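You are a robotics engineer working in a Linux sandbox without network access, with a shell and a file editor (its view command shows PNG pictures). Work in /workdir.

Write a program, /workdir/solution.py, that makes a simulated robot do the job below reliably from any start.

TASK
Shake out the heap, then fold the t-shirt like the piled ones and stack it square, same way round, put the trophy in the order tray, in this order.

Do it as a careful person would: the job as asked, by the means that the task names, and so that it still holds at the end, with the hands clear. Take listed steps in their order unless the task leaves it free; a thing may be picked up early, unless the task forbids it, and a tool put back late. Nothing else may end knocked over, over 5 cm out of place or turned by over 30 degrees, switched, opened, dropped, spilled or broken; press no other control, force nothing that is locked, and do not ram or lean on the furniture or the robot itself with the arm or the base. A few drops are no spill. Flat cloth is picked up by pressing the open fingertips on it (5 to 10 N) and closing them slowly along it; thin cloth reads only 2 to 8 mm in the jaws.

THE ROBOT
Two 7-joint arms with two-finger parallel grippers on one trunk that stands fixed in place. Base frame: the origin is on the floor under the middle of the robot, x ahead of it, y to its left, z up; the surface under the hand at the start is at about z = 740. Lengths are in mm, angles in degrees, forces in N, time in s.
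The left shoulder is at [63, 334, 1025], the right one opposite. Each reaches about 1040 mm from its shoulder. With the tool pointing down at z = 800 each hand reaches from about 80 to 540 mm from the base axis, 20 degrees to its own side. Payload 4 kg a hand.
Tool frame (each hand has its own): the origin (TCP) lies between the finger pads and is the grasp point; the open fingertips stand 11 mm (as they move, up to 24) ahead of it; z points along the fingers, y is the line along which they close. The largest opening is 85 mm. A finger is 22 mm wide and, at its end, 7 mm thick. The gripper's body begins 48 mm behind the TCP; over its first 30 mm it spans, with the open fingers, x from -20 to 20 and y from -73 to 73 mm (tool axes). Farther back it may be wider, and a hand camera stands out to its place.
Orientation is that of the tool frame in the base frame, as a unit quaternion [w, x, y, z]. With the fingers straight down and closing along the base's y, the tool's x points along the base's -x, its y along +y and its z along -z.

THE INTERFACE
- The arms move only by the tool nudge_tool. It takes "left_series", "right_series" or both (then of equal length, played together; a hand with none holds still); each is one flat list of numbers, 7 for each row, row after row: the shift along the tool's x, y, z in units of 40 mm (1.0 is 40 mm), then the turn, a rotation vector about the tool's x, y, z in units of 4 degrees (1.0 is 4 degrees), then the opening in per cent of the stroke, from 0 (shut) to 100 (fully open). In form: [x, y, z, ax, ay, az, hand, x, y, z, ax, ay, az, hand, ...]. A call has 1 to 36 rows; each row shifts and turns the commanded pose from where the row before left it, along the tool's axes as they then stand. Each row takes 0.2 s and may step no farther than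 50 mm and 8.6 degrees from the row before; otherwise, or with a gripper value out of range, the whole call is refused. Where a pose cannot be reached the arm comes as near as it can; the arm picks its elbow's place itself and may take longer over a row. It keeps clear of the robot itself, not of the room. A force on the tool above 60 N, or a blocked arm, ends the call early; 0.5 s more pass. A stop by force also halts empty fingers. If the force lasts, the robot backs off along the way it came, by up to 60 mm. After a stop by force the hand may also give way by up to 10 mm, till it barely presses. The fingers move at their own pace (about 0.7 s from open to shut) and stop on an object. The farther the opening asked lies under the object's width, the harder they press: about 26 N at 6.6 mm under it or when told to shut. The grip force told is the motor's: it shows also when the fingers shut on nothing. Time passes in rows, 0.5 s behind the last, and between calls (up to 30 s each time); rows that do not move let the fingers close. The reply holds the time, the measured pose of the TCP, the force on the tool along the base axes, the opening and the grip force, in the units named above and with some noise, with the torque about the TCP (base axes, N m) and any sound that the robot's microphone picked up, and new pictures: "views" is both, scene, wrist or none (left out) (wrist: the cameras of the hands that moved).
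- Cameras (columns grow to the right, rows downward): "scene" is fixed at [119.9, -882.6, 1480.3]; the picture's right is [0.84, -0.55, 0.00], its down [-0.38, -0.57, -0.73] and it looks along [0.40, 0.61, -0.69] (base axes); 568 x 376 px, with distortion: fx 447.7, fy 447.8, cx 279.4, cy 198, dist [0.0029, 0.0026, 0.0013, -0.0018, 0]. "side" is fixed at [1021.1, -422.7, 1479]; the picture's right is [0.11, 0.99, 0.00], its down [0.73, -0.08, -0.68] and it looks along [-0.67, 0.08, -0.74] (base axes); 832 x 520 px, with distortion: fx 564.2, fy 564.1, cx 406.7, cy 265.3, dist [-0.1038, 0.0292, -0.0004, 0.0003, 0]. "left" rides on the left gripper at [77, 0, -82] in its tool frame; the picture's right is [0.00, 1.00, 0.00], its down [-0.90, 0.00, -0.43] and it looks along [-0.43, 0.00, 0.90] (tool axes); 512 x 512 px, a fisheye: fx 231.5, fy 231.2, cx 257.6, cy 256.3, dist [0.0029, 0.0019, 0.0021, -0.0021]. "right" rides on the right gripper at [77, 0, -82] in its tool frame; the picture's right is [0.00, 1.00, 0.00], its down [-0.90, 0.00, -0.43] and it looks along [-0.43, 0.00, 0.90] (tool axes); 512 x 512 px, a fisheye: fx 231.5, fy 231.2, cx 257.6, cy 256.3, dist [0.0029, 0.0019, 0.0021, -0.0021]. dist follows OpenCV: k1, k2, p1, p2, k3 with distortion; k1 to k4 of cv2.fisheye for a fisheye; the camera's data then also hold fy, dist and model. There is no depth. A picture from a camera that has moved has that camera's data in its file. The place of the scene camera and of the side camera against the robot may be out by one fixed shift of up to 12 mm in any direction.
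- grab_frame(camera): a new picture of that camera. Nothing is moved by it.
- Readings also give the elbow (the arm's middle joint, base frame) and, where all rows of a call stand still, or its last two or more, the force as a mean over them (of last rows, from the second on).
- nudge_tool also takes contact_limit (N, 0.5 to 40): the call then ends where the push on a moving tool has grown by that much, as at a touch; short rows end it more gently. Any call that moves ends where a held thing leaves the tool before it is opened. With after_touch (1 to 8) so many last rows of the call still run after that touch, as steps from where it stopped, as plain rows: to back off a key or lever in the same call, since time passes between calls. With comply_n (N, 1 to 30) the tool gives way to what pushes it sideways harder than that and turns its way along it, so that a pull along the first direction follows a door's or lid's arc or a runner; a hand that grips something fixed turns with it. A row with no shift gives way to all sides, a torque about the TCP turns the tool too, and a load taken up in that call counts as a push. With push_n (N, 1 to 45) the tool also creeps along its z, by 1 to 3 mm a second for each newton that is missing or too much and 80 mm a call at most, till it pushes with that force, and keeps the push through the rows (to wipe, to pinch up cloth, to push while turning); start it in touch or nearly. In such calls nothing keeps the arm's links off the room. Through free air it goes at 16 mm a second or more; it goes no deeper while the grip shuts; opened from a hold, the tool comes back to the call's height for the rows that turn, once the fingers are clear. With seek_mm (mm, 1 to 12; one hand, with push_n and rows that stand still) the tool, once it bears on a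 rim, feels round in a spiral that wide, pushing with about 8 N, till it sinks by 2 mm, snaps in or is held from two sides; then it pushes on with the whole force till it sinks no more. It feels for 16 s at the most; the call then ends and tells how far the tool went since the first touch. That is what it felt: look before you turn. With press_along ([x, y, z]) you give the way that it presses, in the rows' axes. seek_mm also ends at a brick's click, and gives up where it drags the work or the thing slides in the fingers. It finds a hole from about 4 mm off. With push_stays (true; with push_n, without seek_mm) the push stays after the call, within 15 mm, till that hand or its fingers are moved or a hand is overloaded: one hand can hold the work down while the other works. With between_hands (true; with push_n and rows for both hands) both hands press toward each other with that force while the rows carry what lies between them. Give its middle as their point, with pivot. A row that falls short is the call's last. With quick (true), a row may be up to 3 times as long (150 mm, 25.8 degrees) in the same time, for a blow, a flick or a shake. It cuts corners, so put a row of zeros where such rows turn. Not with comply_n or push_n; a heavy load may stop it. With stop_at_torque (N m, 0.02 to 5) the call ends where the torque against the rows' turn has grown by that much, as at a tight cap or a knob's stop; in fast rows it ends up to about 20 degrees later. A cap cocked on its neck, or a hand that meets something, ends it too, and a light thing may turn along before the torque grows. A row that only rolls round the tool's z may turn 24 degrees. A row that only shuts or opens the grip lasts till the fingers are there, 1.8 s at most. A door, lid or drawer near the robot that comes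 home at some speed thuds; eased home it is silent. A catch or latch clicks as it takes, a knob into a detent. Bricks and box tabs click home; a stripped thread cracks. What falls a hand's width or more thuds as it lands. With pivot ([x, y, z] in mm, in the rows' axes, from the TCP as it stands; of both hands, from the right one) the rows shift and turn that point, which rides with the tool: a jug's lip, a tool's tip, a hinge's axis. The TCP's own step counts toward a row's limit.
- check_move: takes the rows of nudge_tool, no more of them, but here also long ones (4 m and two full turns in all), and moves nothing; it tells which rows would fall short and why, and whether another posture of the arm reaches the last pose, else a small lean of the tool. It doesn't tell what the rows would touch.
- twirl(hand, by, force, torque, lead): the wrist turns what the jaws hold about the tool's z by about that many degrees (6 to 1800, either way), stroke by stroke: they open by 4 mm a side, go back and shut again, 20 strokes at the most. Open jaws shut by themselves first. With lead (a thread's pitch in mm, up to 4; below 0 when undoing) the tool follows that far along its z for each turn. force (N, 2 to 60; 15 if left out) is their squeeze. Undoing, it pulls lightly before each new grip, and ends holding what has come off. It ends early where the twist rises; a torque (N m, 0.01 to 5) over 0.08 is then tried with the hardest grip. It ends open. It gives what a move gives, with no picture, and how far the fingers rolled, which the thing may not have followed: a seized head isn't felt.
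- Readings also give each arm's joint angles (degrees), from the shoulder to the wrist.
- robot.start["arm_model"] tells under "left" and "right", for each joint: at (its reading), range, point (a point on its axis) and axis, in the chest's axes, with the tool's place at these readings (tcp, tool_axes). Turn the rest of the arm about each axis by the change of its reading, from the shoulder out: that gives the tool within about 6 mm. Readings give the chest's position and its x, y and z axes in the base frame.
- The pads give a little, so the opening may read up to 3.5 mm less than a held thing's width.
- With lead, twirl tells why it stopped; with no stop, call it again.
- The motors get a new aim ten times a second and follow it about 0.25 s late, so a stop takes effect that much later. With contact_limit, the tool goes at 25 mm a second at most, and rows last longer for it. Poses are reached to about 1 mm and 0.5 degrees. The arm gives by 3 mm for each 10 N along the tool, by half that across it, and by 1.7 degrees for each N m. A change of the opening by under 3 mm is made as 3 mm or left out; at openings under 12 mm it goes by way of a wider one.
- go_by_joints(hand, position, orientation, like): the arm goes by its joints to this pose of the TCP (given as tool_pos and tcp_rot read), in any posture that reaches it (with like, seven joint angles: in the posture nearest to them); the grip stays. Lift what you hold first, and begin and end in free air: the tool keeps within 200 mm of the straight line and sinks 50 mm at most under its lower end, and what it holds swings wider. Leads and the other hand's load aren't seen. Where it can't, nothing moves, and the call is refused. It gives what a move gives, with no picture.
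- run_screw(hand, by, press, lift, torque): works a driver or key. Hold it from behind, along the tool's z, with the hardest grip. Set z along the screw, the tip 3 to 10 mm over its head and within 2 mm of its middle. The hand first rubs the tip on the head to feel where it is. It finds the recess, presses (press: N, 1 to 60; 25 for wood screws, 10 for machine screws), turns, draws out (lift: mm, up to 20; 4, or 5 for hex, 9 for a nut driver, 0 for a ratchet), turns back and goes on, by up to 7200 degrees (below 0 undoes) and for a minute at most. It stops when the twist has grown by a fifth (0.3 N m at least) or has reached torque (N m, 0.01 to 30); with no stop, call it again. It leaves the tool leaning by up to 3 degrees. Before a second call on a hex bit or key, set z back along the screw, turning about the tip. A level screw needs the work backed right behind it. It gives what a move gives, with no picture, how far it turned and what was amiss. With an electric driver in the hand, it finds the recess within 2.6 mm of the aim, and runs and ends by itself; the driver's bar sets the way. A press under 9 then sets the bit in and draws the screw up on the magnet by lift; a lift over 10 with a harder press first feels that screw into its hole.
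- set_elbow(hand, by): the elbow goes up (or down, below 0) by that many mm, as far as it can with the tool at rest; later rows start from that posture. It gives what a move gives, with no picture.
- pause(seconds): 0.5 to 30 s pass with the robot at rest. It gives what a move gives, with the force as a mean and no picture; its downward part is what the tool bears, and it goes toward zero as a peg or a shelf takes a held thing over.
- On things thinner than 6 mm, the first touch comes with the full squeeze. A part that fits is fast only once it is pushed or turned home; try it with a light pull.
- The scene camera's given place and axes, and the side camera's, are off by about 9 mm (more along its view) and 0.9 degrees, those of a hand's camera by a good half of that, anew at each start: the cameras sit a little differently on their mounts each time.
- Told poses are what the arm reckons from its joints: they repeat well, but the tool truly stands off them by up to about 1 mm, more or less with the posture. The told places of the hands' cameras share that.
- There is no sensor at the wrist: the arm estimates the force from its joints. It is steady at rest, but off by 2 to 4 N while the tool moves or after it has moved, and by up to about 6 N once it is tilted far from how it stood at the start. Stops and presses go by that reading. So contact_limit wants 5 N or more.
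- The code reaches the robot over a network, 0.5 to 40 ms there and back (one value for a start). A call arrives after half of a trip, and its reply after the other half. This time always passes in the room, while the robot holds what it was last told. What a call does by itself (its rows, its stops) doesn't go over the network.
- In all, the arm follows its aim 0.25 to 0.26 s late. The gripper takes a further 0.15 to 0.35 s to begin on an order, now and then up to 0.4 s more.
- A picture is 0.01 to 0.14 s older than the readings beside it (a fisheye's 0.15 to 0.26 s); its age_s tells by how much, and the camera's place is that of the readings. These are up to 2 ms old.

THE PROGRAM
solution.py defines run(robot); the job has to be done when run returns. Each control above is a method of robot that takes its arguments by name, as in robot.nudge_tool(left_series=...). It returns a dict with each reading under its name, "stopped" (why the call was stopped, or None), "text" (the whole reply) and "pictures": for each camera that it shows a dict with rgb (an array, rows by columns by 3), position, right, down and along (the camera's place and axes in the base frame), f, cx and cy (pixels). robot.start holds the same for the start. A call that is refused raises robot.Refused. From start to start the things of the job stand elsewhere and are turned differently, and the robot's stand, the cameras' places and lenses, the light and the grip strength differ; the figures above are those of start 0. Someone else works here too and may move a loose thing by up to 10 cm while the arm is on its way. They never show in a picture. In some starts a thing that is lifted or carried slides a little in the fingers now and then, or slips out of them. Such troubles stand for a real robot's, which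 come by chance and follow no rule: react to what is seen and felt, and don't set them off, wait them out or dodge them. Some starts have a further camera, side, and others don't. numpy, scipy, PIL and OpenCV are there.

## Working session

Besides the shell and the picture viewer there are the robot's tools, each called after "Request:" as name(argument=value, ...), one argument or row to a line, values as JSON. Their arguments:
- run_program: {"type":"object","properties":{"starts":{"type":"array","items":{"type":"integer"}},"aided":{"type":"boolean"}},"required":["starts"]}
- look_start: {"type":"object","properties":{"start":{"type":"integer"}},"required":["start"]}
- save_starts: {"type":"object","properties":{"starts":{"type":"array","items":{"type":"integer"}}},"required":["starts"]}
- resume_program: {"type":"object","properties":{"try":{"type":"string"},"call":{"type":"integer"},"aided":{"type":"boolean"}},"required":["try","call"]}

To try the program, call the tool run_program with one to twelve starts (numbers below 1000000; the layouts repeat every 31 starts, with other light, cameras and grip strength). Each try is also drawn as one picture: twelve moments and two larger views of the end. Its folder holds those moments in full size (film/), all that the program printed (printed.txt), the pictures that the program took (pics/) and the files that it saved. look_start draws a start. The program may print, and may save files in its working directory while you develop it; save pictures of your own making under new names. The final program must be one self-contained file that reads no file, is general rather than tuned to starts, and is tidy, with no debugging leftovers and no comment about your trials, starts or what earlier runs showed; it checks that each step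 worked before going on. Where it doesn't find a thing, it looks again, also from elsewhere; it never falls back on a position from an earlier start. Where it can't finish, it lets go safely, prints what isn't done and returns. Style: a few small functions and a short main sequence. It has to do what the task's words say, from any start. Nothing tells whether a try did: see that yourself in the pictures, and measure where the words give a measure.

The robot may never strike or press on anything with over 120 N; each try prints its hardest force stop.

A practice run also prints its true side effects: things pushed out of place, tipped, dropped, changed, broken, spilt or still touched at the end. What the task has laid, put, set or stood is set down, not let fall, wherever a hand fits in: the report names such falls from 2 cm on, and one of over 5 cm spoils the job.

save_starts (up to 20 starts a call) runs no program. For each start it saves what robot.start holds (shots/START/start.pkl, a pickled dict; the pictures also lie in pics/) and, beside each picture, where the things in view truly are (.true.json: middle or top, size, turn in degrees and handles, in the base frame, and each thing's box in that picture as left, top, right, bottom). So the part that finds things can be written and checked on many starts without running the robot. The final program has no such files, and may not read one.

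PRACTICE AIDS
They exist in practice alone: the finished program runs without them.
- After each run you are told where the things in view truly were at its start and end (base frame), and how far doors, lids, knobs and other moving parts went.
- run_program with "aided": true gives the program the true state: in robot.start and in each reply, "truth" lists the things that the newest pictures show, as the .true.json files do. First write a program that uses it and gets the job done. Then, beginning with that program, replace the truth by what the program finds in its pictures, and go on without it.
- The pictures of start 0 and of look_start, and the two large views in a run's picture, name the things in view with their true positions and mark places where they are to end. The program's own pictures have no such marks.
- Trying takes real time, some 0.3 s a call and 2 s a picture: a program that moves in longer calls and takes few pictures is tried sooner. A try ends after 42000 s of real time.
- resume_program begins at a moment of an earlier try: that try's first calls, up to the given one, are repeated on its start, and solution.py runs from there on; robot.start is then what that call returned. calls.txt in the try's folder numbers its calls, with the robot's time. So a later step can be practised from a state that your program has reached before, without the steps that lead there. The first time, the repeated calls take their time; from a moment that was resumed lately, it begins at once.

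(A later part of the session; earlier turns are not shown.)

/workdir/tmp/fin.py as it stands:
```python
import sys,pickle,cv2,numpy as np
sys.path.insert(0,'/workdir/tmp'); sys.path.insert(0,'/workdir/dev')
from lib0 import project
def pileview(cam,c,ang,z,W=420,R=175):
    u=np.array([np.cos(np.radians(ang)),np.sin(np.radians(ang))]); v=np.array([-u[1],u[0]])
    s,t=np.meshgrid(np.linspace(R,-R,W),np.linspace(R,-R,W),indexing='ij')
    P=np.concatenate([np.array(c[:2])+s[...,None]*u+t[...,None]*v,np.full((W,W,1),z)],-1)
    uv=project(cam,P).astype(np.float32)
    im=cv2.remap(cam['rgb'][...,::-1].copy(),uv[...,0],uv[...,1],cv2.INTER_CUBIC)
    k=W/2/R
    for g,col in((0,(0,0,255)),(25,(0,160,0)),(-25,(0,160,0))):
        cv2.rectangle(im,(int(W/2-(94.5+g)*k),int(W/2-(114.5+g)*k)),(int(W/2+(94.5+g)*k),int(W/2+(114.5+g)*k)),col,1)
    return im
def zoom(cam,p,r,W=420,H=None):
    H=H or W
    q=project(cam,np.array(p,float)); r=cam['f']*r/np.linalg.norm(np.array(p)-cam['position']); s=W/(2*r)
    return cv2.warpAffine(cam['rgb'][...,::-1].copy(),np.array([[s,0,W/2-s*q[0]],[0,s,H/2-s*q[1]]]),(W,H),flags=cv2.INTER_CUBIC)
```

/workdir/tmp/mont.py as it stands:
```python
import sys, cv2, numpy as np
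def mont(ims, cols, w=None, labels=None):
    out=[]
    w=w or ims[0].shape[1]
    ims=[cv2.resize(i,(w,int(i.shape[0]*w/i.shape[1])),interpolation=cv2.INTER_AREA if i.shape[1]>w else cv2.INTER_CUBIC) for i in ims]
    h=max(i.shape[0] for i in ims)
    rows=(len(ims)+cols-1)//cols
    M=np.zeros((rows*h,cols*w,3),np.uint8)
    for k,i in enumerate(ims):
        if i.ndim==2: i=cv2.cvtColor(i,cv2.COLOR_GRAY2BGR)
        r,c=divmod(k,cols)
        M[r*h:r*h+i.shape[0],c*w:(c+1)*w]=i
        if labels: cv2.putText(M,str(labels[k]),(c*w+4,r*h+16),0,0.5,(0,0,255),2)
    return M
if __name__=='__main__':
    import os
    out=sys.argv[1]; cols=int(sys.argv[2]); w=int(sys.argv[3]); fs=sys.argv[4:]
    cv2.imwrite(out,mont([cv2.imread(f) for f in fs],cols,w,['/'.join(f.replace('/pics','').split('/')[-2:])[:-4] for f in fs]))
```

```bash
cd /workdir && ls && ls tries 2>/dev/null | tail -20; cat tmp/u.py
```

```text
__pycache__
dev
dev.sh
mk.sh
pics
runs
shots
solution.py
src
src_018
src_024
src_028
src_033
src_037
src_038
src_042
src_047
start0
tmp
# u.py RUN cols w [all] [starts]: piles after each stacking of unaided runs
import sys,json,glob,cv2,numpy as np
sys.path.insert(0,'/workdir/tmp'); sys.path.insert(0,'/workdir/dev')
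from fin import pileview
from mont import mont
exec(''.join(open(f'/workdir/src/{f}.py').read() for f in ('a_head','b_arms','c_see','d_shirt','e_steps')))
np.set_printoptions(precision=0,suppress=True,linewidth=200)
def load(f):
    c={k:(np.array(v) if isinstance(v,list) else v) for k,v in json.load(open(f[:-4]+'.json')).items()}
    c['rgb']=cv2.imread(f)[...,::-1].copy(); return c
def stackings(d):
    fs=sorted(glob.glob(d+'/pics/*_left.png'),key=lambda f:int(f.split('/')[-1].split('_')[0])); out=[]; looks=[]
    for i,f in enumerate(fs):
        j=json.load(open(f[:-4]+'.json'))
        if i>5 and j['position'][2]<1000 and abs(j['right'][0])>0.8 and j['position'][1]>100 and j['position'][2]>880 and i+1<len(fs):
            chk=load(fs[i+1])
            for g in fs[i-1::-1]:
                c=load(g)
                if norm(c['position']-chk['position'])<50: out.append((g,fs[i+1])); break
    return out
if __name__=='__main__':
    ims=[];lab=[]; args=sys.argv[4:]; every='all' in args; args=[a for a in args if a!='all']
    for d in [f'/workdir/runs/{sys.argv[1]}_start{a}' for a in args] or sorted(glob.glob(f'/workdir/runs/{sys.argv[1]}_start*')):
        S=stackings(d)
        for k,(a,b) in enumerate(S):
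            pile=find_pile(Map(load(a),PILE_HEIGHT)); cam=load(b)
            try:
                top=find_pile(Map(cam,PILE_HEIGHT+30)); tp=f'chest {pile.local(top.at(40))-[47,0]} a {wrap(top.angle-pile.angle):.1f}'
            except Trouble: tp='no print'
            v=Map(cam,PILE_HEIGHT+4); L=pile.local(v.nearest_first(blobs(v.coloured,20000))[0].outline)
            print(d[-4:],k,b[-12:],tp,'sil',L.min(0),L.max(0))
            if every or k==len(S)-1: ims.append(pileview(cam,pile.centre,pile.angle,803,int(sys.argv[3]),160)); lab.append(f'{d[-4:]}.{k}')
    cv2.imwrite('/workdir/tmp/a.jpg',mont(ims,int(sys.argv[2]),int(sys.argv[3]),lab))
```

```bash
cd /workdir && python3 tmp/u.py 047 4 420
```

```text
1012 0 203_left.png chest [-0. 18.] a 4.8 sil [-120. -105.] [132. 107.]
1013 0 212_left.png chest [-8. -8.] a -5.0 sil [-121. -106.] [133.  97.]
1014 0 221_left.png chest [10.  1.] a 0.9 sil [-122. -107.] [134.  99.]
1015 0 219_left.png chest [ 7. -0.] a 1.9 sil [-121. -106.] [133. 106.]
1016 0 216_left.png chest [12. -3.] a 2.0 sil [-121. -106.] [134. 102.]
1017 0 224_left.png chest [-4.  5.] a -0.6 sil [-123. -107.] [134.  99.]
1018 0 209_left.png chest [14. -3.] a -1.2 sil [-120. -105.] [134. 102.]
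1019 0 206_left.png chest [-1. 10.] a 0.9 sil [-123. -107.] [135. 108.]
1020 0 222_left.png chest [2. 3.] a 1.6 sil [-123. -108.] [136.  99.]
1021 0 218_left.png chest [ 1. -1.] a 0.3 sil [-119. -104.] [131. 106.]
1022 0 224_left.png chest [ 1. -1.] a 1.3 sil [-122. -106.] [133.  98.]
1023 0 204_left.png chest [-4. -5.] a -1.3 sil [-121. -110.] [133. 112.]
```

View /workdir/tmp/a.jpg

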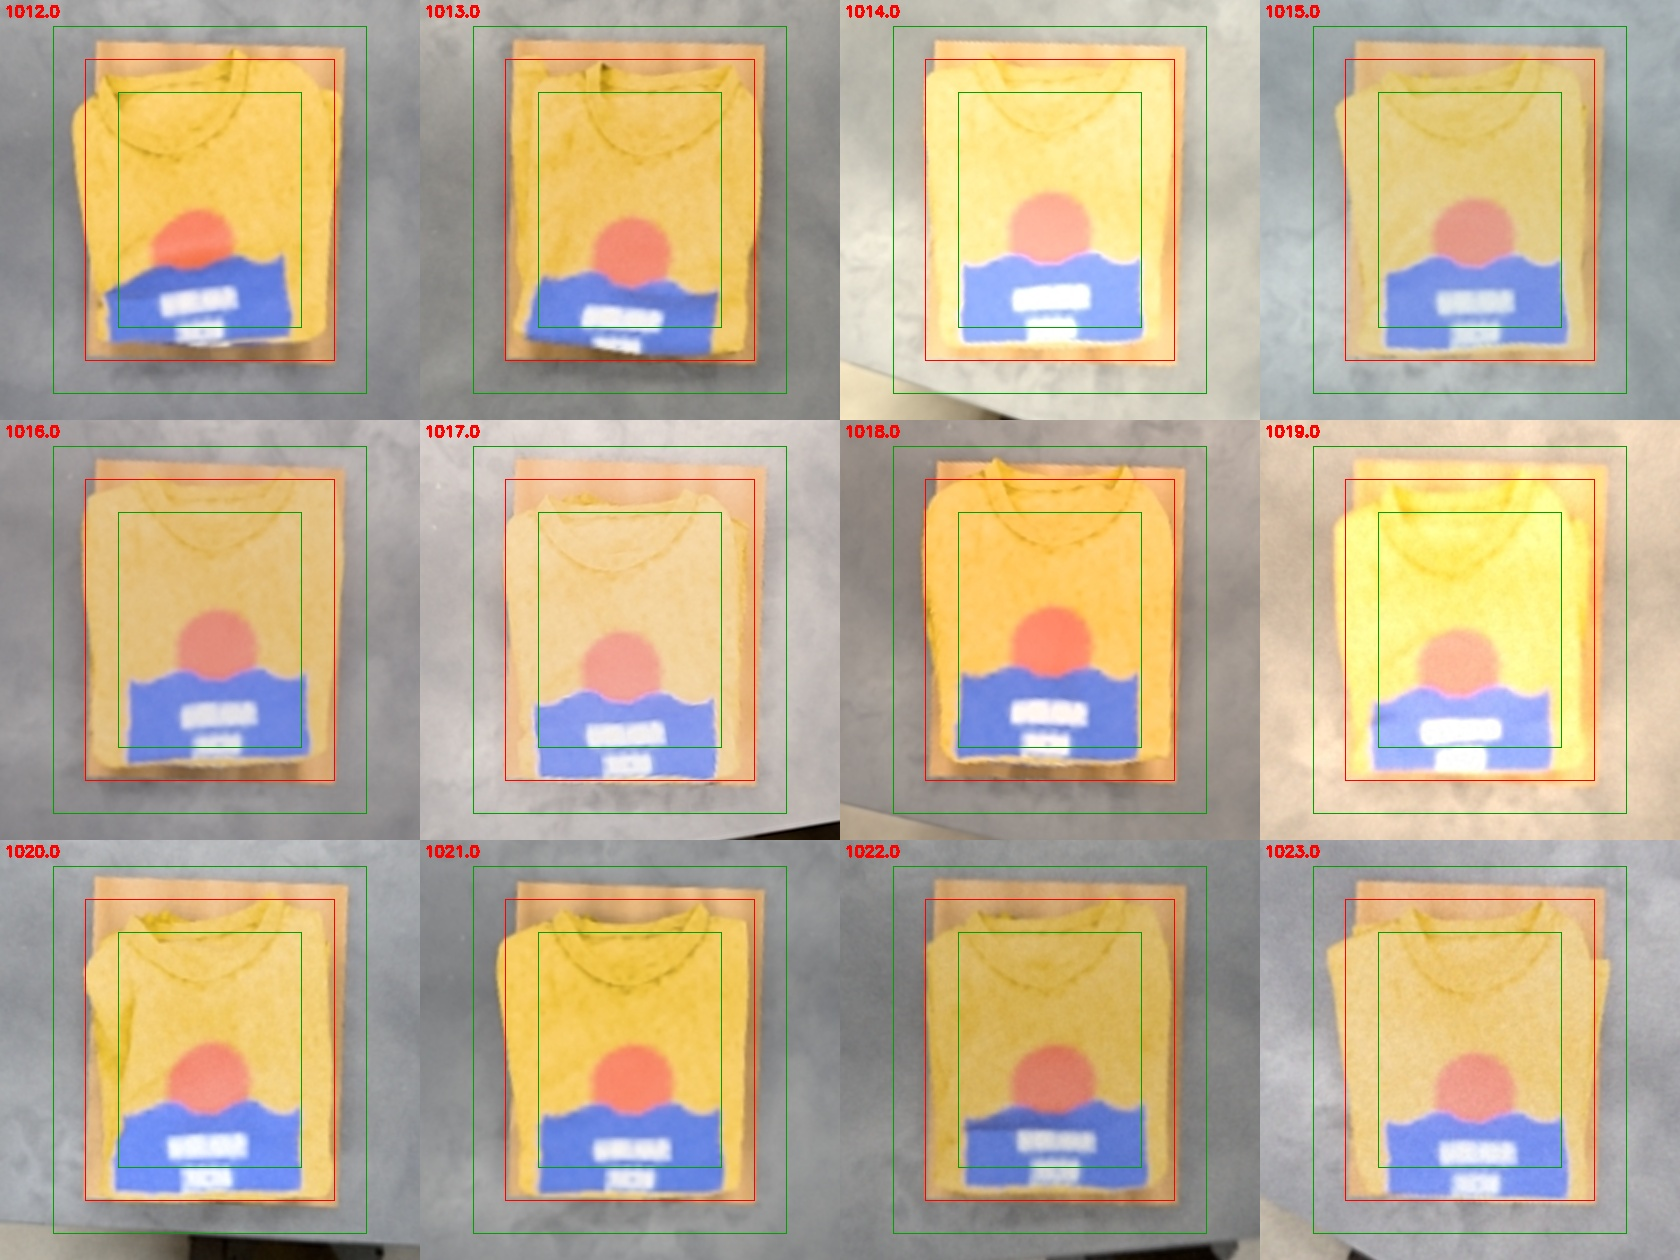

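```bash
cd /workdir && ls runs/047_start1012 runs/047_start1012/film; cat runs/047_start1012/printed.txt; grep -n -i "left the\|stopp" runs/047_start1012/calls.txt | cut -c1-300; wc -l runs/047_start1012/calls.txt; tail -45 runs/047_start1012/calls.txt | cut -c1-220
```

```text
runs/047_start1012:
calls.txt
film
film.png
pics
printed.txt
solution.py

runs/047_start1012/film:
00_0s.png
01_26s.png
02_61s.png
03_93s.png
04_112s.png
05_151s.png
06_183s.png
07_236s.png
08_282s.png
09_343s.png
10_433s.png
11_488s.png
Trying again: stopped in row 4 (right hand): the held thing left the tool; the commanded pose is now the measured one
212 runs/047_start1012/calls.txt
168 433.9 s pause
169 433.9 s grab_frame
170 437.1 s go_by_joints
171 439.2 s go_by_joints
172 440.2 s pause
173 440.2 s grab_frame
174 443.5 s go_by_joints
175 444.5 s pause
176 444.5 s grab_frame
177 447.1 s nudge_tool
178 448.1 s pause
179 448.2 s grab_frame
180 451.1 s nudge_tool
181 453.4 s nudge_tool
182 454.3 s nudge_tool
183 455.5 s nudge_tool
184 456.8 s nudge_tool
185 458.3 s nudge_tool
186 460.3 s go_by_joints
187 461.3 s pause
188 461.3 s grab_frame
189 463.2 s go_by_joints
190 464.3 s pause
191 464.3 s grab_frame
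192 466.2 s go_by_joints
193 467.2 s pause
194 467.2 s grab_frame
195 469.1 s nudge_tool
196 470.1 s pause
197 470.1 s grab_frame
198 473.0 s nudge_tool
199 474.7 s nudge_tool
200 475.6 s nudge_tool
201 476.6 s nudge_tool
202 477.6 s pause
203 477.6 s grab_frame
204 478.7 s nudge_tool
205 481.2 s nudge_tool
206 483.1 s nudge_tool
207 484.6 s nudge_tool
208 486.1 s go_by_joints
209 487.1 s pause
210 487.2 s grab_frame
211 488.4 s pause
212 488.4 s grab_frame
```

```bash
cd /workdir && wc solution.py && cat solution.py | head -c 29000
```

```text
  982  5802 46799 solution.py
"""Shake out the t-shirt, fold it, stack it on the pile, then put the trophy in the order tray.

Lengths are in mm and angles in degrees, in the base frame; heights count from the table.
"""
from collections import namedtuple
from contextlib import suppress

import cv2
import numpy as np
from scipy.spatial.transform import Rotation

TABLE = 740.0
PILE_HEIGHT, TROPHY_HEIGHT, TRAY_HEIGHT = 48.0, 90.0, 30.0
TROPHY_WIDTH, TROPHY_GRIP = 44.0, 43.0
FOLDED_LENGTH, FOLDED_WIDTH, DISC_TO_MIDDLE = 229.0, 189.0, 30.0
CREASE_TAPER, SLEEVE_REACH = 1.6, 126.0
MOST_SHAKES, MOST_ROUNDS = 10, 4

HANDS = ('left', 'right')
SIDE = {'left': 1.0, 'right': -1.0}
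SHOULDER = {hand: np.array([60.0, 333.0 * SIDE[hand], 1025.0]) for hand in HANDS}
UPPER_ARM, FOREARM, WRIST_TO_TIP, TCP_TO_TIP, CAMERA_OUT = 421.0, 314.0, 333.0, 23.0, 77.0

PARK = {hand: np.array([400.0, 470.0 * SIDE[hand], TABLE + 330, 180.0, 0.0, 0.0, 100.0]) for hand in HANDS}
CAMERAS_OUT = {'left': 270.0, 'right': 90.0}
RIGHT_VIEWS = [(520, -470), (600, -620), (560, -280)]
LEFT_VIEWS = [(450, 230), (560, 60), (560, 400)]

MAP_FROM, MAP_TO, CELL = np.array([180.0, -780.0]), np.array([1000.0, 760.0]), 2.0


class Trouble(Exception):
    """A step did not work."""


class Missed(Trouble):
    """A grasp came up empty before anything was moved."""


# ---------------------------------------------------------------- plane geometry

def unit(angle):
    return np.array([np.cos(np.radians(angle)), np.sin(np.radians(angle))])


def bearing(vector):
    return np.degrees(np.arctan2(vector[1], vector[0]))


def wrap(angle, period=360.0):
    return (angle + period / 2) % period - period / 2


def norm(vectors):
    return np.linalg.norm(vectors, axis=-1)


class Box(namedtuple('Box', 'centre angle length width')):
    """A rectangle on the table; its length runs along the bearing 'angle'."""

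    @classmethod
    def around(cls, points, angle):
        axes = np.array([unit(angle), unit(angle + 90)])
        low, high = (points @ axes.T).min(0), (points @ axes.T).max(0)
        return cls((low + high) / 2 @ axes, angle, *(high - low))

    def at(self, along, across=0.0):
        return self.centre + along * unit(self.angle) + across * unit(self.angle + 90)

    def local(self, points):
        return (points - self.centre) @ np.array([unit(self.angle), unit(self.angle + 90)]).T

    def corners(self, margin=0.0):
        return np.array([self.at(i * (self.length / 2 + margin), j * (self.width / 2 + margin))
                         for i, j in ((1, 1), (1, -1), (-1, -1), (-1, 1))])


# ---------------------------------------------------------------- moving

def aim(xy=None, z=None, yaw=None, lean=None, grip=None):
    """A goal for a hand's fingertips: [x, y, z, yaw, lean x, lean y, opening]; what is left out stays."""
    keep = np.nan
    return np.array([*((keep, keep) if xy is None else xy), keep if z is None else TABLE + z,
                     keep if yaw is None else yaw, *((keep, keep) if lean is None else lean),
                     keep if grip is None else grip], float)


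def abreast(centre, z, span, angle, turns=None, vee=0.0, tilt=0.0, grip=None):
    """Goals for both hands, side by side as seen along the bearing 'angle', the wrists leant apart by 'vee'."""
    return {hand: aim(centre + SIDE[hand] * unit(angle + 90) * span / 2, z, turns and angle + turns[hand],
                      (tilt, -SIDE[hand] * vee), grip) for hand in HANDS}


def frame(yaw, lean):
    """Tool axes: turned by yaw about the vertical, then with the fingertips leant along 'lean'."""
    tilt = Rotation.from_rotvec([lean[1], -lean[0], 0.0], degrees=True)
    return (tilt * Rotation.from_euler('z', yaw, degrees=True)).as_matrix() @ np.diag([-1.0, 1.0, -1.0])


def outward(hand, place):
    return bearing(place[:2] - SHOULDER[hand][:2])


def reach_lean(hand, tip, lean):
    """The lean nearest to the wanted one with which the arm is neither overstretched nor cramped."""
    for _ in range(90):
        along = frame(0.0, lean)[:, 2]
        arm = tip - WRIST_TO_TIP * along - SHOULDER[hand]
        far = norm(arm)
        up = np.array([0.0, 0.0, 1.0]) - arm * arm[2] / far ** 2
        bend = np.arccos(np.clip((FOREARM ** 2 + far ** 2 - UPPER_ARM ** 2) / (2 * FOREARM * far), -1, 1))
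        forearm = np.cos(bend) * arm / far - np.sin(bend) * up / norm(up)
        if 285 < far < 712 and forearm @ along > np.cos(np.radians(108)):
            break
        lean = lean + unit(outward(hand, tip)) * (1 if far > 285 else -1)
    return lean


def tool_pose(hand, goal):
    yaw = np.clip(goal[3], outward(hand, goal) + 15, outward(hand, goal) + 340)
    axes = frame(yaw, reach_lean(hand, goal[:3], goal[4:6]))
    return goal[:3] - TCP_TO_TIP * axes[:, 2], axes


def easier_yaw(hand, spot, yaw, turn=0.0):
    """Of the two yaws that close the fingers along one line, the one that leaves the wrist room to turn."""
    middle = outward(hand, spot) + 178
    return middle + wrap(yaw - middle + np.clip(turn / 2, -65, 65), 180.0) - np.clip(turn / 2, -65, 65)


def level_yaw(hand, spot, yaw):
    """That yaw, unless the hand has to lean to reach the spot: then one with which both fingertips touch together."""
    return outward(hand, spot) if norm(reach_lean(hand, np.append(spot, TABLE), np.zeros(2))) > 8 else yaw


def levelled(hand, goal):
    """A leaning goal, turned so that both fingertips touch together."""
    lean = reach_lean(hand, goal[:3], goal[4:6])
    return np.array([*goal[:3], bearing(lean) % 360, *lean, goal[6]])


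class Arms:
    """Moves the fingertips of both hands through goals and takes pictures with the hands' cameras."""

    def __init__(self, robot):
        self.robot, self.reply, self.misses = robot, robot.start, 0
        self.goal = {hand: self.measured(hand, 100.0) for hand in HANDS}
        self.camera_shift = {hand: np.zeros(3) for hand in HANDS}

    def pose(self, hand):
        return (np.array(self.reply[hand + '_tool_pos'], float),
                Rotation.from_quat(np.roll(self.reply[hand + '_tcp_rot'], -1)).as_matrix())

    def measured(self, hand, grip):
        tcp, axes = self.pose(hand)
        lean = np.degrees(np.arccos(np.clip(-axes[2, 2], -1, 1))) * unit(bearing(axes[:, 2]))
        yaw = -bearing((frame(0.0, lean).T @ axes)[:, 0])
        tip = tcp + TCP_TO_TIP * axes[:, 2]
        return np.array([*tip, outward(hand, tip) + (yaw - outward(hand, tip)) % 360, *lean, grip])

    def width(self, hand):
        return self.reply[hand + '_gripper_width']

    def holding(self):
        return [h for h in HANDS if self.goal[h][6] < 45 and self.width(h) > 0.85 * self.goal[h][6] + 0.6]

    @staticmethod
    def leg(hand, pose, start, end, count):
        """Rows along a straight line of goals, and the pose that they end in."""
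        rows, (tcp, axes), (meant_tcp, meant_axes) = [], pose, tool_pose(hand, start)
        slip, twist = tcp - meant_tcp, Rotation.from_matrix(meant_axes.T @ axes).as_rotvec()
        for rest in np.linspace(1, 0, count + 1)[1:]:
            goal = end + rest * (start - end)
            next_tcp, next_axes = tool_pose(hand, goal)
            next_tcp, next_axes = next_tcp + rest * slip, next_axes @ Rotation.from_rotvec(rest * twist).as_matrix()
            turn = Rotation.from_matrix(axes.T @ next_axes).as_rotvec(degrees=True)
            rows.append([*(axes.T @ (next_tcp - tcp) / 40), *(turn / 4), np.clip(goal[6], 0, 100)])
            tcp, axes = next_tcp, next_axes
        return rows, (tcp, axes)

    def order(self, control, **arguments):
        try:
            self.reply = control(**arguments)
        except self.robot.Refused as refusal:
            raise Trouble(f'a move was refused: {refusal}') from refusal

    def play(self, rows, **options):
        for start in range(0, len(next(iter(rows.values()))), 36):
            series = {hand + '_series': np.ravel(rows[hand][start:start + 36]).tolist() for hand in rows}
            self.order(self.robot.nudge_tool, **series, **options)
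            if self.reply['stopped']:
                break

    def move(self, *ways, pace=45.0, slack=14.0, **options):
        """Go through the ways (each gives goals by hand) at 'pace' mm a row; a touch may end the move."""
        hands = [hand for hand in HANDS if any(hand in way for way in ways)]
        poses, rows, scale = {h: self.pose(h) for h in hands}, {h: [] for h in hands}, 3.0 if pace > 50 else 1.0
        for way in ways:
            ends = {h: np.where(np.isnan(way.get(h, aim())), self.goal[h], way.get(h, aim())) for h in hands}
            least = max(1, *(int(np.ceil(norm((ends[h] - self.goal[h])[:3]) / pace - 1e-6)) for h in hands))
            for count in range(least, least + 60):
                legs = {h: self.leg(h, poses[h], self.goal[h], ends[h], count) for h in hands}
                steps = np.vstack([legs[h][0] for h in hands])
                if norm(steps[:, :3]).max() < 1.24 * scale and norm(steps[:, 3:6]).max() < 2.1 * scale:
                    break
            for hand in hands:
                rows[hand] += legs[hand][0]
                poses[hand], self.goal[hand] = legs[hand][1], ends[hand]
        self.play(rows, quick=pace > 50, **options)
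        short = np.inf if self.reply['stopped'] else max(norm(self.pose(h)[0] - poses[h][0]) for h in hands)
        if short > 14:
            self.goal.update({h: self.measured(h, self.goal[h][6]) for h in hands})
            if short > slack and 'contact_limit' not in options:
                raise Trouble(self.reply['stopped'] or 'an arm fell short')

    def grip(self, hands, opening):
        self.play({hand: [[0.0] * 6 + [opening]] for hand in hands})
        for hand in hands:
            self.goal[hand][6] = opening

    def jump(self, hand, goal):
        """Go by the joints to a goal in free air, into a posture with the elbow up and a little out."""
        goal = np.append(goal[:6], self.goal[hand][6])
        if np.allclose(goal, self.goal[hand]):
            return
        tcp, axes = tool_pose(hand, goal)
        away, side = outward(hand, goal), SIDE[hand]
        self.order(self.robot.go_by_joints, hand=hand, position=tcp.tolist(),
                   orientation=np.roll(Rotation.from_matrix(axes).as_quat(), 1).tolist(),
                   like=[-side * away - 12, 50.0, -25.0, 70.0, 25.0, 70.0, -side * wrap(goal[3] - away - 180)])
        self.goal[hand] = goal

    def park(self):
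        for hand in sorted(HANDS, key=lambda hand: -SIDE[hand] * self.goal[hand][1]):
            self.jump(hand, PARK[hand])

    def picture(self, hand):
        self.reply = self.robot.pause(seconds=0.5)
        camera = dict(self.robot.grab_frame(camera=hand)['pictures'][hand])
        camera['position'] = camera['position'] + self.pose(hand)[1] @ self.camera_shift[hand]
        return camera

    def look(self, hand, place, z=330.0, yaw=180.0):
        """A picture from straight above a place."""
        self.jump(hand, aim(place + CAMERA_OUT * unit(yaw), z, yaw, (0, 0)))
        return self.picture(hand)

    def pinch(self, spots, opening, hover=35.0, push=7.0, scoop=(0.0, 0.0), thick=0.0):
        """Come in from each hand's own side, press the open tips on the cloth and shut them, sliding by 'scoop'.

        A catch that is not that thick lacks layers, and counts as a miss in the first two tries.
        """
        self.park()
        for hand, spot in spots.items():
            own_side = SIDE[hand] * spot[1] + 100
            for y in (max(own_side, -120.0), own_side):
                self.jump(hand, np.array([spot[0], SIDE[hand] * y, TABLE + 180, *spot[3:]]))
        self.move(*({hand: np.array([*spot[:2], spot[2] + rise + 11 * np.sin(np.radians(norm(spot[4:6]))), *spot[3:6],
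                                     opening]) for hand, spot in spots.items()} for rise in (hover, 20, 10, 0)))
        rows = {hand: [[0.0] * 6 + [opening]] * 3 for hand in spots}
        for hand in spots if any(scoop) else ():
            step = self.pose(hand)[1].T @ [*scoop, 0.0] / 5 / 40
            rows[hand] += [[*step, 0.0, 0.0, 0.0, grip] for grip in np.linspace(0.8 * opening, 0, 5)]
        self.play({hand: rows[hand] + [[0.0] * 7] * 2 for hand in spots}, push_n=push)
        for hand in spots:
            self.goal[hand][:3], self.goal[hand][6] = self.measured(hand, 0.0)[:3], 0.0
        thin = self.misses < 2 and min(map(self.width, spots)) < thick
        self.misses = 0 if set(spots) <= set(self.holding()) and not thin else self.misses + 1
        if self.misses:
            raise Missed('a pinch caught too little cloth')

    def deeper(self, step):
        """How much farther into the cloth to pinch after the misses so far."""
        return step * (self.misses % 3)

    def carry(self, *ways, **options):
        """Move with something in each of the hands named, and make sure that it is still there."""
        if set(ways[0]) <= set(self.holding()):
            self.move(*ways, **options)
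        if not set(ways[0]) <= set(self.holding()):
            raise Trouble('a hand was empty')

    def withdraw(self, opening=40.0):
        """Open the hands that are down at the work, lift them off and take both to their own sides."""
        hands = [hand for hand in HANDS if self.goal[hand][2] < TABLE + 170 or self.goal[hand][6] == 0]
        if hands:
            at = {hand: self.goal[hand][:3] - [0, 0, TABLE] for hand in hands}
            apart = {h: 35 * (len(hands) - 1) * unit(bearing(2 * at[h] - sum(at.values()))) for h in hands}
            self.grip(hands, opening)
            self.move({h: aim(z=at[h][2] + 12) for h in hands}, {h: aim(z=at[h][2] + 75) for h in hands},
                      {h: aim(at[h][:2] + apart[h] + [0, 75 * SIDE[h]], max(180, at[h][2] + 75), grip=100)
                       for h in hands}, slack=80.0)

# ---------------------------------------------------------------- seeing

def project(camera, points):
    """Pixels of a fisheye camera for points in space (far outside the picture where it sees none)."""
    x, y, z = ((points - camera['position']) @ camera[axis] for axis in ('right', 'down', 'along'))
    off_axis = np.hypot(x, y) + 1e-9
    angle = np.arctan2(off_axis, z)
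    bent = angle * np.polyval([*camera['dist'][3::-1], 1.0], angle ** 2)
    scale = np.where(angle < 1.08, bent, 9.0) / off_axis
    return camera['cx'] + camera['f'] * x * scale, camera['cy'] + camera['fy'] * y * scale


Blob = namedtuple('Blob', 'mask outline centre area')


def blobs(mask, least):
    """The patches of a map that cover at least that area, holes filled, the largest first."""
    mask = cv2.morphologyEx(mask.astype(np.uint8), cv2.MORPH_OPEN, np.ones((3, 3), np.uint8))
    found = []
    for contour in cv2.findContours(mask, cv2.RETR_EXTERNAL, cv2.CHAIN_APPROX_NONE)[0]:
        if cv2.contourArea(contour) * CELL ** 2 >= least:
            filled = cv2.drawContours(np.zeros_like(mask), [contour], -1, 1, -1) > 0
            found.append(Blob(filled, MAP_FROM + CELL * contour[:, 0, ::-1],
                              MAP_FROM + CELL * np.argwhere(filled).mean(0), filled.sum() * CELL ** 2))
    return sorted(found, key=lambda blob: -blob.area)


def cells(blob):
    return MAP_FROM + CELL * np.argwhere(blob.mask)


def closed(mask):
    return cv2.morphologyEx(mask.astype(np.uint8), cv2.MORPH_CLOSE, np.ones((5, 5), np.uint8)) > 0


def first(candidates, name):
    for candidate in candidates:
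        return candidate
    raise Trouble(f'the {name} was not found')


class Map:
    """A picture laid flat on a level plane and sorted by colour, with the table's grey as white."""

    def __init__(self, camera, height):
        self.camera, self.height = camera, height
        self.xy = np.stack(np.meshgrid(*(np.arange(a, b, CELL) for a, b in zip(MAP_FROM, MAP_TO)), indexing='ij'), -1)
        columns, rows = project(camera, np.dstack([self.xy, np.full(self.xy.shape[:2], TABLE + height)]))
        rgb = cv2.remap(cv2.GaussianBlur(camera['rgb'].astype(np.float32), (0, 0), 0.8),
                        columns.astype(np.float32), rows.astype(np.float32), cv2.INTER_LINEAR) + 1.0
        self.grey = rgb.mean(-1)
        self.rim = cv2.dilate(np.pad(self.grey[1:-1, 1:-1] <= 1.0, 1, constant_values=True).astype(np.uint8),
                              np.ones((7, 7), np.uint8)) > 0
        near = norm(self.xy - camera['position'][:2]) < 350
        rgb /= np.median(rgb[near & (rgb.min(-1) > np.maximum(50, 0.75 * rgb.max(-1)))], axis=0)
        red, yellow = np.moveaxis(-np.diff(rgb) / rgb.max(-1, keepdims=True), -1, 0) * (rgb.max(-1) > 0.33)
        warmth = red + yellow
        hue = red / np.maximum(warmth, 0.05)
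        self.warm = warmth > 0.55 * np.median(np.append(warmth[near & (warmth > 0.22)], 0.4)).clip(0.25, 0.55)
        self.red = self.warm & (hue > 0.62)
        self.gold = (warmth > 0.6) & (hue > 0.25)
        self.blue = warmth < -0.2
        self.coloured = closed(self.warm | self.blue)

    def nearest_first(self, patches):
        return sorted(patches, key=lambda patch: norm(patch.centre - self.camera['position'][:2]))

    def hidden_by(self, box, height, margin):
        """The cells that a box of that height covers in this picture."""
        eye, corners = self.camera['position'], box.corners(margin)
        stretch = (eye[2] - TABLE - self.height) / (eye[2] - TABLE - height)
        spots = (np.vstack([corners, eye[:2] + (corners - eye[:2]) * stretch]) - MAP_FROM) / CELL
        hull = cv2.convexHull(spots[:, ::-1].round().astype(np.int32))
        return cv2.fillConvexPoly(np.zeros(self.grey.shape, np.uint8), hull, 1) > 0


def roundness(blob):
    return blob.area / (np.pi * norm(blob.outline - blob.centre).max() ** 2)


def square_up(outline, angle):
    """The box round an outline, turned from the rough angle to follow its straight edges."""
    step = np.roll(outline, -15, 0) - np.roll(outline, 15, 0)
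    for spread in (20.0, 8.0, 5.0):
        off = wrap(bearing(step.T) - angle, 90.0)
        angle += off[np.abs(off) < spread].mean() if (np.abs(off) < spread).any() else 0.0
    return Box.around(outline, angle)


def find_edge(view):
    """The x of the table's near edge: the last step in brightness that runs right across the picture."""
    strip = np.log(view.grey[:, np.abs(view.xy[0, :, 1] - view.camera['position'][1]) < 300])
    steps, x = np.abs(np.median(strip[8:] - strip[:-8], axis=1)), view.xy[4:-4, 0, 0]
    return x[(steps > 0.055) & (x < 420)].max(initial=MAP_FROM[0]) - 4 * CELL


def find_pile(view):
    """The pile's top shirt, known by its print (a red disc over a blue band), as a box that points to its collar."""
    bands = blobs(view.blue, 2000)
    discs = view.nearest_first(disc for disc in blobs(view.red, 1300) if disc.area < 4500 and roundness(disc) > 0.55)
    disc, band = first(((d, b) for d in discs for b in bands if 30 < norm(d.centre - b.centre) < 85), 'pile')
    angle = bearing(disc.centre - band.centre)
    angle += wrap(bearing(np.linalg.eigh(np.cov(cells(band).T))[1][:, 0]) - angle, 180.0)
    return Box(disc.centre + DISC_TO_MIDDLE * unit(angle), angle, FOLDED_LENGTH, FOLDED_WIDTH)


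def find_tray(view):
    tray = first((b for b in blobs(view.blue, 12000) if b.area < 35000), 'tray')
    return Box.around(tray.outline, cv2.minAreaRect(tray.outline.astype(np.float32))[2])


Trophy = namedtuple('Trophy', 'centre fallen')


def find_trophy(view):
    """The gold cup, a small patch of its own. If it lies on its side, 'fallen' is its mouth, pointing outward."""
    cups = [patch for patch in blobs(closed(view.warm), 500) if patch.area < 6000 and not view.rim[patch.mask].any()
            and view.gold[patch.mask].sum() * CELL ** 2 > max(300, 0.25 * patch.area)]
    centre = view.xy[first(view.nearest_first(cups), 'trophy').mask & closed(view.gold)].mean(0)
    points = view.xy[view.warm & (norm(view.xy - centre) < 55)]
    axis = np.linalg.eigh(np.cov(points.T))[1][:, 1]
    box = Box.around(points, bearing(axis * np.mean(((points.mean(0) - points) @ axis) ** 3)))
    mouth = Box(box.at(box.length / 2 - 2 * CELL), box.angle, 0.0, 0.0)
    return Trophy(centre, mouth if box.length > 1.35 * box.width else None)


Shirt = namedtuple('Shirt', Blob._fields + ('face_up',))


def find_shirt(view, others):
    """The loose shirt: the nearest patch of its colour, wholly in view, that no other thing (box, height) covers."""
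    cloth = view.coloured & ~np.any([view.hidden_by(box, height, 5) for box, height in others], 0)
    patches = [b for b in blobs(cloth, 16000)
               if b.area < 175000 and view.warm[b.mask].mean() > 0.6 and not view.rim[b.mask].any()]
    shirt = first(view.nearest_first(patches), 'shirt')
    return Shirt(*shirt, view.blue[shirt.mask].sum() * CELL ** 2 > 500)


def corner(outline, angle):
    return outline[np.argmax(outline @ unit(angle))]


def between(left, right):
    """An edge with these corners, as a box without length that points outward."""
    return Box((left + right) / 2, bearing(left - right) - 90, 0.0, norm(left - right))


def hem_by_shape(shirt):
    """The hem of a shirt that lies roughly in the shape of a T; or None."""
    points = cells(shirt)

    def overlap(angle):
        along, across = Box(shirt.centre, angle, 0.0, 0.0).local(points).T
        shoulders = -228 + 0.42 * np.maximum(np.abs(across) - 50, 0)
        within = (along > shoulders) & (along < 200) & (np.abs(across) < np.where(along < -40, 225, 160))
        return within.mean() / (1 + 146000 / shirt.area - within.mean())

    angle = max(range(-180, 180, 4), key=overlap)
    hem = between(corner(shirt.outline, angle + 40), corner(shirt.outline, angle - 40))
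    return hem if overlap(angle) > 0.78 and hem.width > 240 else None


def find_hem(shirt):
    """A straight end with two square corners, else the end that the shirt's shape points to; or None."""
    points, best = cells(shirt), (0.88, None)
    for angle in range(-180, 180, 2):
        depth = points @ unit(angle)
        band = points[depth > depth.max() - 70]
        width = np.ptp(band @ unit(angle + 90))
        filled = len(band) * CELL ** 2 / (70 * width)
        if 300 < width < 360 and filled > best[0]:
            best = filled, angle
    if best[1] is None:
        return hem_by_shape(shirt)
    points = points[points @ unit(best[1]) > (points @ unit(best[1])).max() - 70]
    return between(corner(points, best[1] + 45), corner(points, best[1] - 45))


def shows_collar(shirt, hem):
    """Is the shirt at its full length, or nearly so and with the narrow neck at its far end?"""
    along, across = hem.local(cells(shirt)).T
    return along.min() < -415 or along.min() < -402 and np.ptp(across[along < along.min() + 14]) < 170


def body_width(shirt, hem):
    along = hem.local(cells(shirt))[:, 0]
    return ((along > -220) & (along < -40)).sum() * CELL ** 2 / 180


def lies_flat(shirt, hem, lane):
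    """Is the shirt spread out in the lane at its full length, face down and with both sleeves out?"""
    along, across = hem.local(cells(shirt)).T
    body = (along > -370) & (np.abs(across) < hem.width / 2 - 10)
    return (abs(hem.angle) < 10 and norm(hem.at(-220) - lane) < 60 and not shirt.face_up and shows_collar(shirt, hem)
            and body.sum() * CELL ** 2 > 0.97 * 370 * (hem.width - 20) and body_width(shirt, hem) > 308
            and min(across.max(), -across.min()) > hem.width / 2 + 15)


def next_tips(shirt, laid):
    """The two corners farthest apart; if the shirt was just laid down by these, a third one and one of them."""
    hull = cv2.convexHull(shirt.outline.astype(np.float32))[:, 0].astype(float)
    apart = norm(hull[:, None] - hull)
    tips = hull[list(np.unravel_index(apart.argmax(), apart.shape))]
    if laid is None or norm(tips[:, None] - laid).min(1).max() > 65:
        return tips
    third = hull[np.abs((hull - tips[0]) @ unit(bearing(tips[1] - tips[0]) + 90)).argmax()]
    nearer, farther = tips[norm(tips - third).argsort()]
    return [third, nearer if norm(nearer - third) > 260 else farther]


def inside(shirt, tip, depth):
    """A spot that far into the cloth from a corner of it."""
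    points = cells(shirt)
    return tip + depth * unit(bearing(points[norm(points - tip) < 45].mean(0) - tip))


def find_crease(shirt, side, width):
    """The line, from the collar's end on, along which a side folds in; it nears the middle toward the hem."""
    unfolded = shirt.outline[side * (shirt.outline[:, 1] - shirt.centre[1]) > 0]
    body = Box.around(shirt.outline, square_up(unfolded, 0.0).angle)
    along, out = body.local(cells(shirt)).T * [[1], [side]]
    middle = side * (np.percentile(out[along > body.length / 2 - 220], 99) + 2 - width / 2)
    tips = body.local(np.array([corner(shirt.outline, body.angle + way) for way in (168, 192)]))[:, 1]
    shear = np.clip(tips.mean() - middle, -22, 22) if 85 < np.ptp(tips) < 125 else 0.0
    return Box(body.at(-body.length / 2, middle + shear + side * (FOLDED_WIDTH / 2 - 2)),
               body.angle - np.degrees(shear / body.length) - side * CREASE_TAPER, body.length, 0.0)


def beyond(camera, crease, side, start, end):
    """How far the cloth still lies outside a stretch of the crease."""
    view = Map(camera, 10.0)
    along, out = crease.local(view.xy[view.warm]).T * [[1], [side]]
    rim = out[(along > start) & (along < end) & (out > -30) & (out < 45)]
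    return np.clip(np.percentile(rim, 95), -5, 25) if len(rim) else 0.0


def shoulder(camera, pile, side):
    """How far to that side of the pile's middle the shoulder of a shirt laid on it reaches, seen past the board."""
    view, eye = Map(camera, PILE_HEIGHT + 18), camera['position']
    past_board = np.interp(view.height, (8, eye[2] - TABLE), (pile.length / 2 + 60, pile.local(eye[:2])[0]))
    along, out = pile.local(view.xy[view.warm]).T * [[1], [side]]
    rim = out[(along > past_board) & (along < 130) & (out > 40) & (out < 160)]
    return np.percentile(rim, 99) if len(rim) > 50 else np.nan


def along_middle(shirt):
    """The box round a folded shirt, turned to follow the line midway between its sides."""
    points = cells(shirt)
    box = Box.around(points, 0.0)
    for _ in range(2):
        trunk = box.local(points)[np.abs(box.local(points)[:, 0]) < box.length / 2 - 35]
        box = Box.around(points, box.angle + np.degrees(np.polyfit(*trunk.T, 1)[0]))
    return box


def far_end(shirt, box):
    """The far edge of a folded shirt, as far out as both its corners reach, as a box without length."""
    along, across = box.local(cells(shirt)).T
    low, high = np.percentile(across[along > box.length / 2 - 40], (0, 100))
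    reach = min(along[np.abs(across - place) < 9].max() for place in (low + 21, high - 21))
    return Box(box.at(reach, (low + high) / 2), box.angle, 0.0, high - low)


# ---------------------------------------------------------------- finding the things

def search(arms, hand, finder, height, places, z=330.0):
    """Find a thing from the first of the places that shows it, then look at it from straight above.

    With no hand named, the nearer one looks while the other keeps out of the way.
    """
    failure = Trouble('a thing did not keep its place')
    for place in places:
        try:
            for _ in range(4):
                nearer, other = HANDS if place[1] > 0 else HANDS[::-1]
                if not hand:
                    arms.jump(other, PARK[other])
                thing = finder(Map(arms.look(hand or nearer, np.asarray(place, float), z), height))
                if norm(thing.centre - place) < 45:
                    return thing
                place = thing.centre
        except Trouble as trouble:
            failure = trouble
    raise failure


def calibrate(arms, hand, finder, height, place):
    """Seen from three places and two opposite sides, a thing that lies still tells how the hand's camera sits."""
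    for _ in range(3):
        views = [Map(arms.look(hand, place + [ahead, 0], yaw=yaw), height)
                 for ahead, yaw in ((75, 270), (0, 90), (-75, 270))]
        far, turned, place = (finder(view).centre for view in views)
        eye = views[2].camera['position']
        creep = (far - place) / (views[0].camera['position'][0] - eye[0])
        shift = np.append((turned - (far + place) / 2) / 2, (eye[2] - TABLE - height) * creep[0] / (1 - creep[0]))
        if abs(creep[0]) < 0.09 and abs(creep[1]) < 0.04 and norm(shift[:2]) < 22:
            arms.camera_shift[hand] += arms.pose(hand)[1].T @ shift
            return


class Table:
    """Where the things are, and the lane between them in which the shirt is folded."""

    def __init__(self, arms):
        self.arms, self.stacked = arms, False
        arms.jump('right', PARK['right'])
        calibrate(arms, 'left', find_pile, PILE_HEIGHT, self.see_pile().centre)
        self.see_pile(self.pile.centre)
        arms.jump('left', PARK['left'])
        calibrate(arms, 'right', find_tray, TRAY_HEIGHT - 2, self.see_tray().centre)
        self.see_t
```

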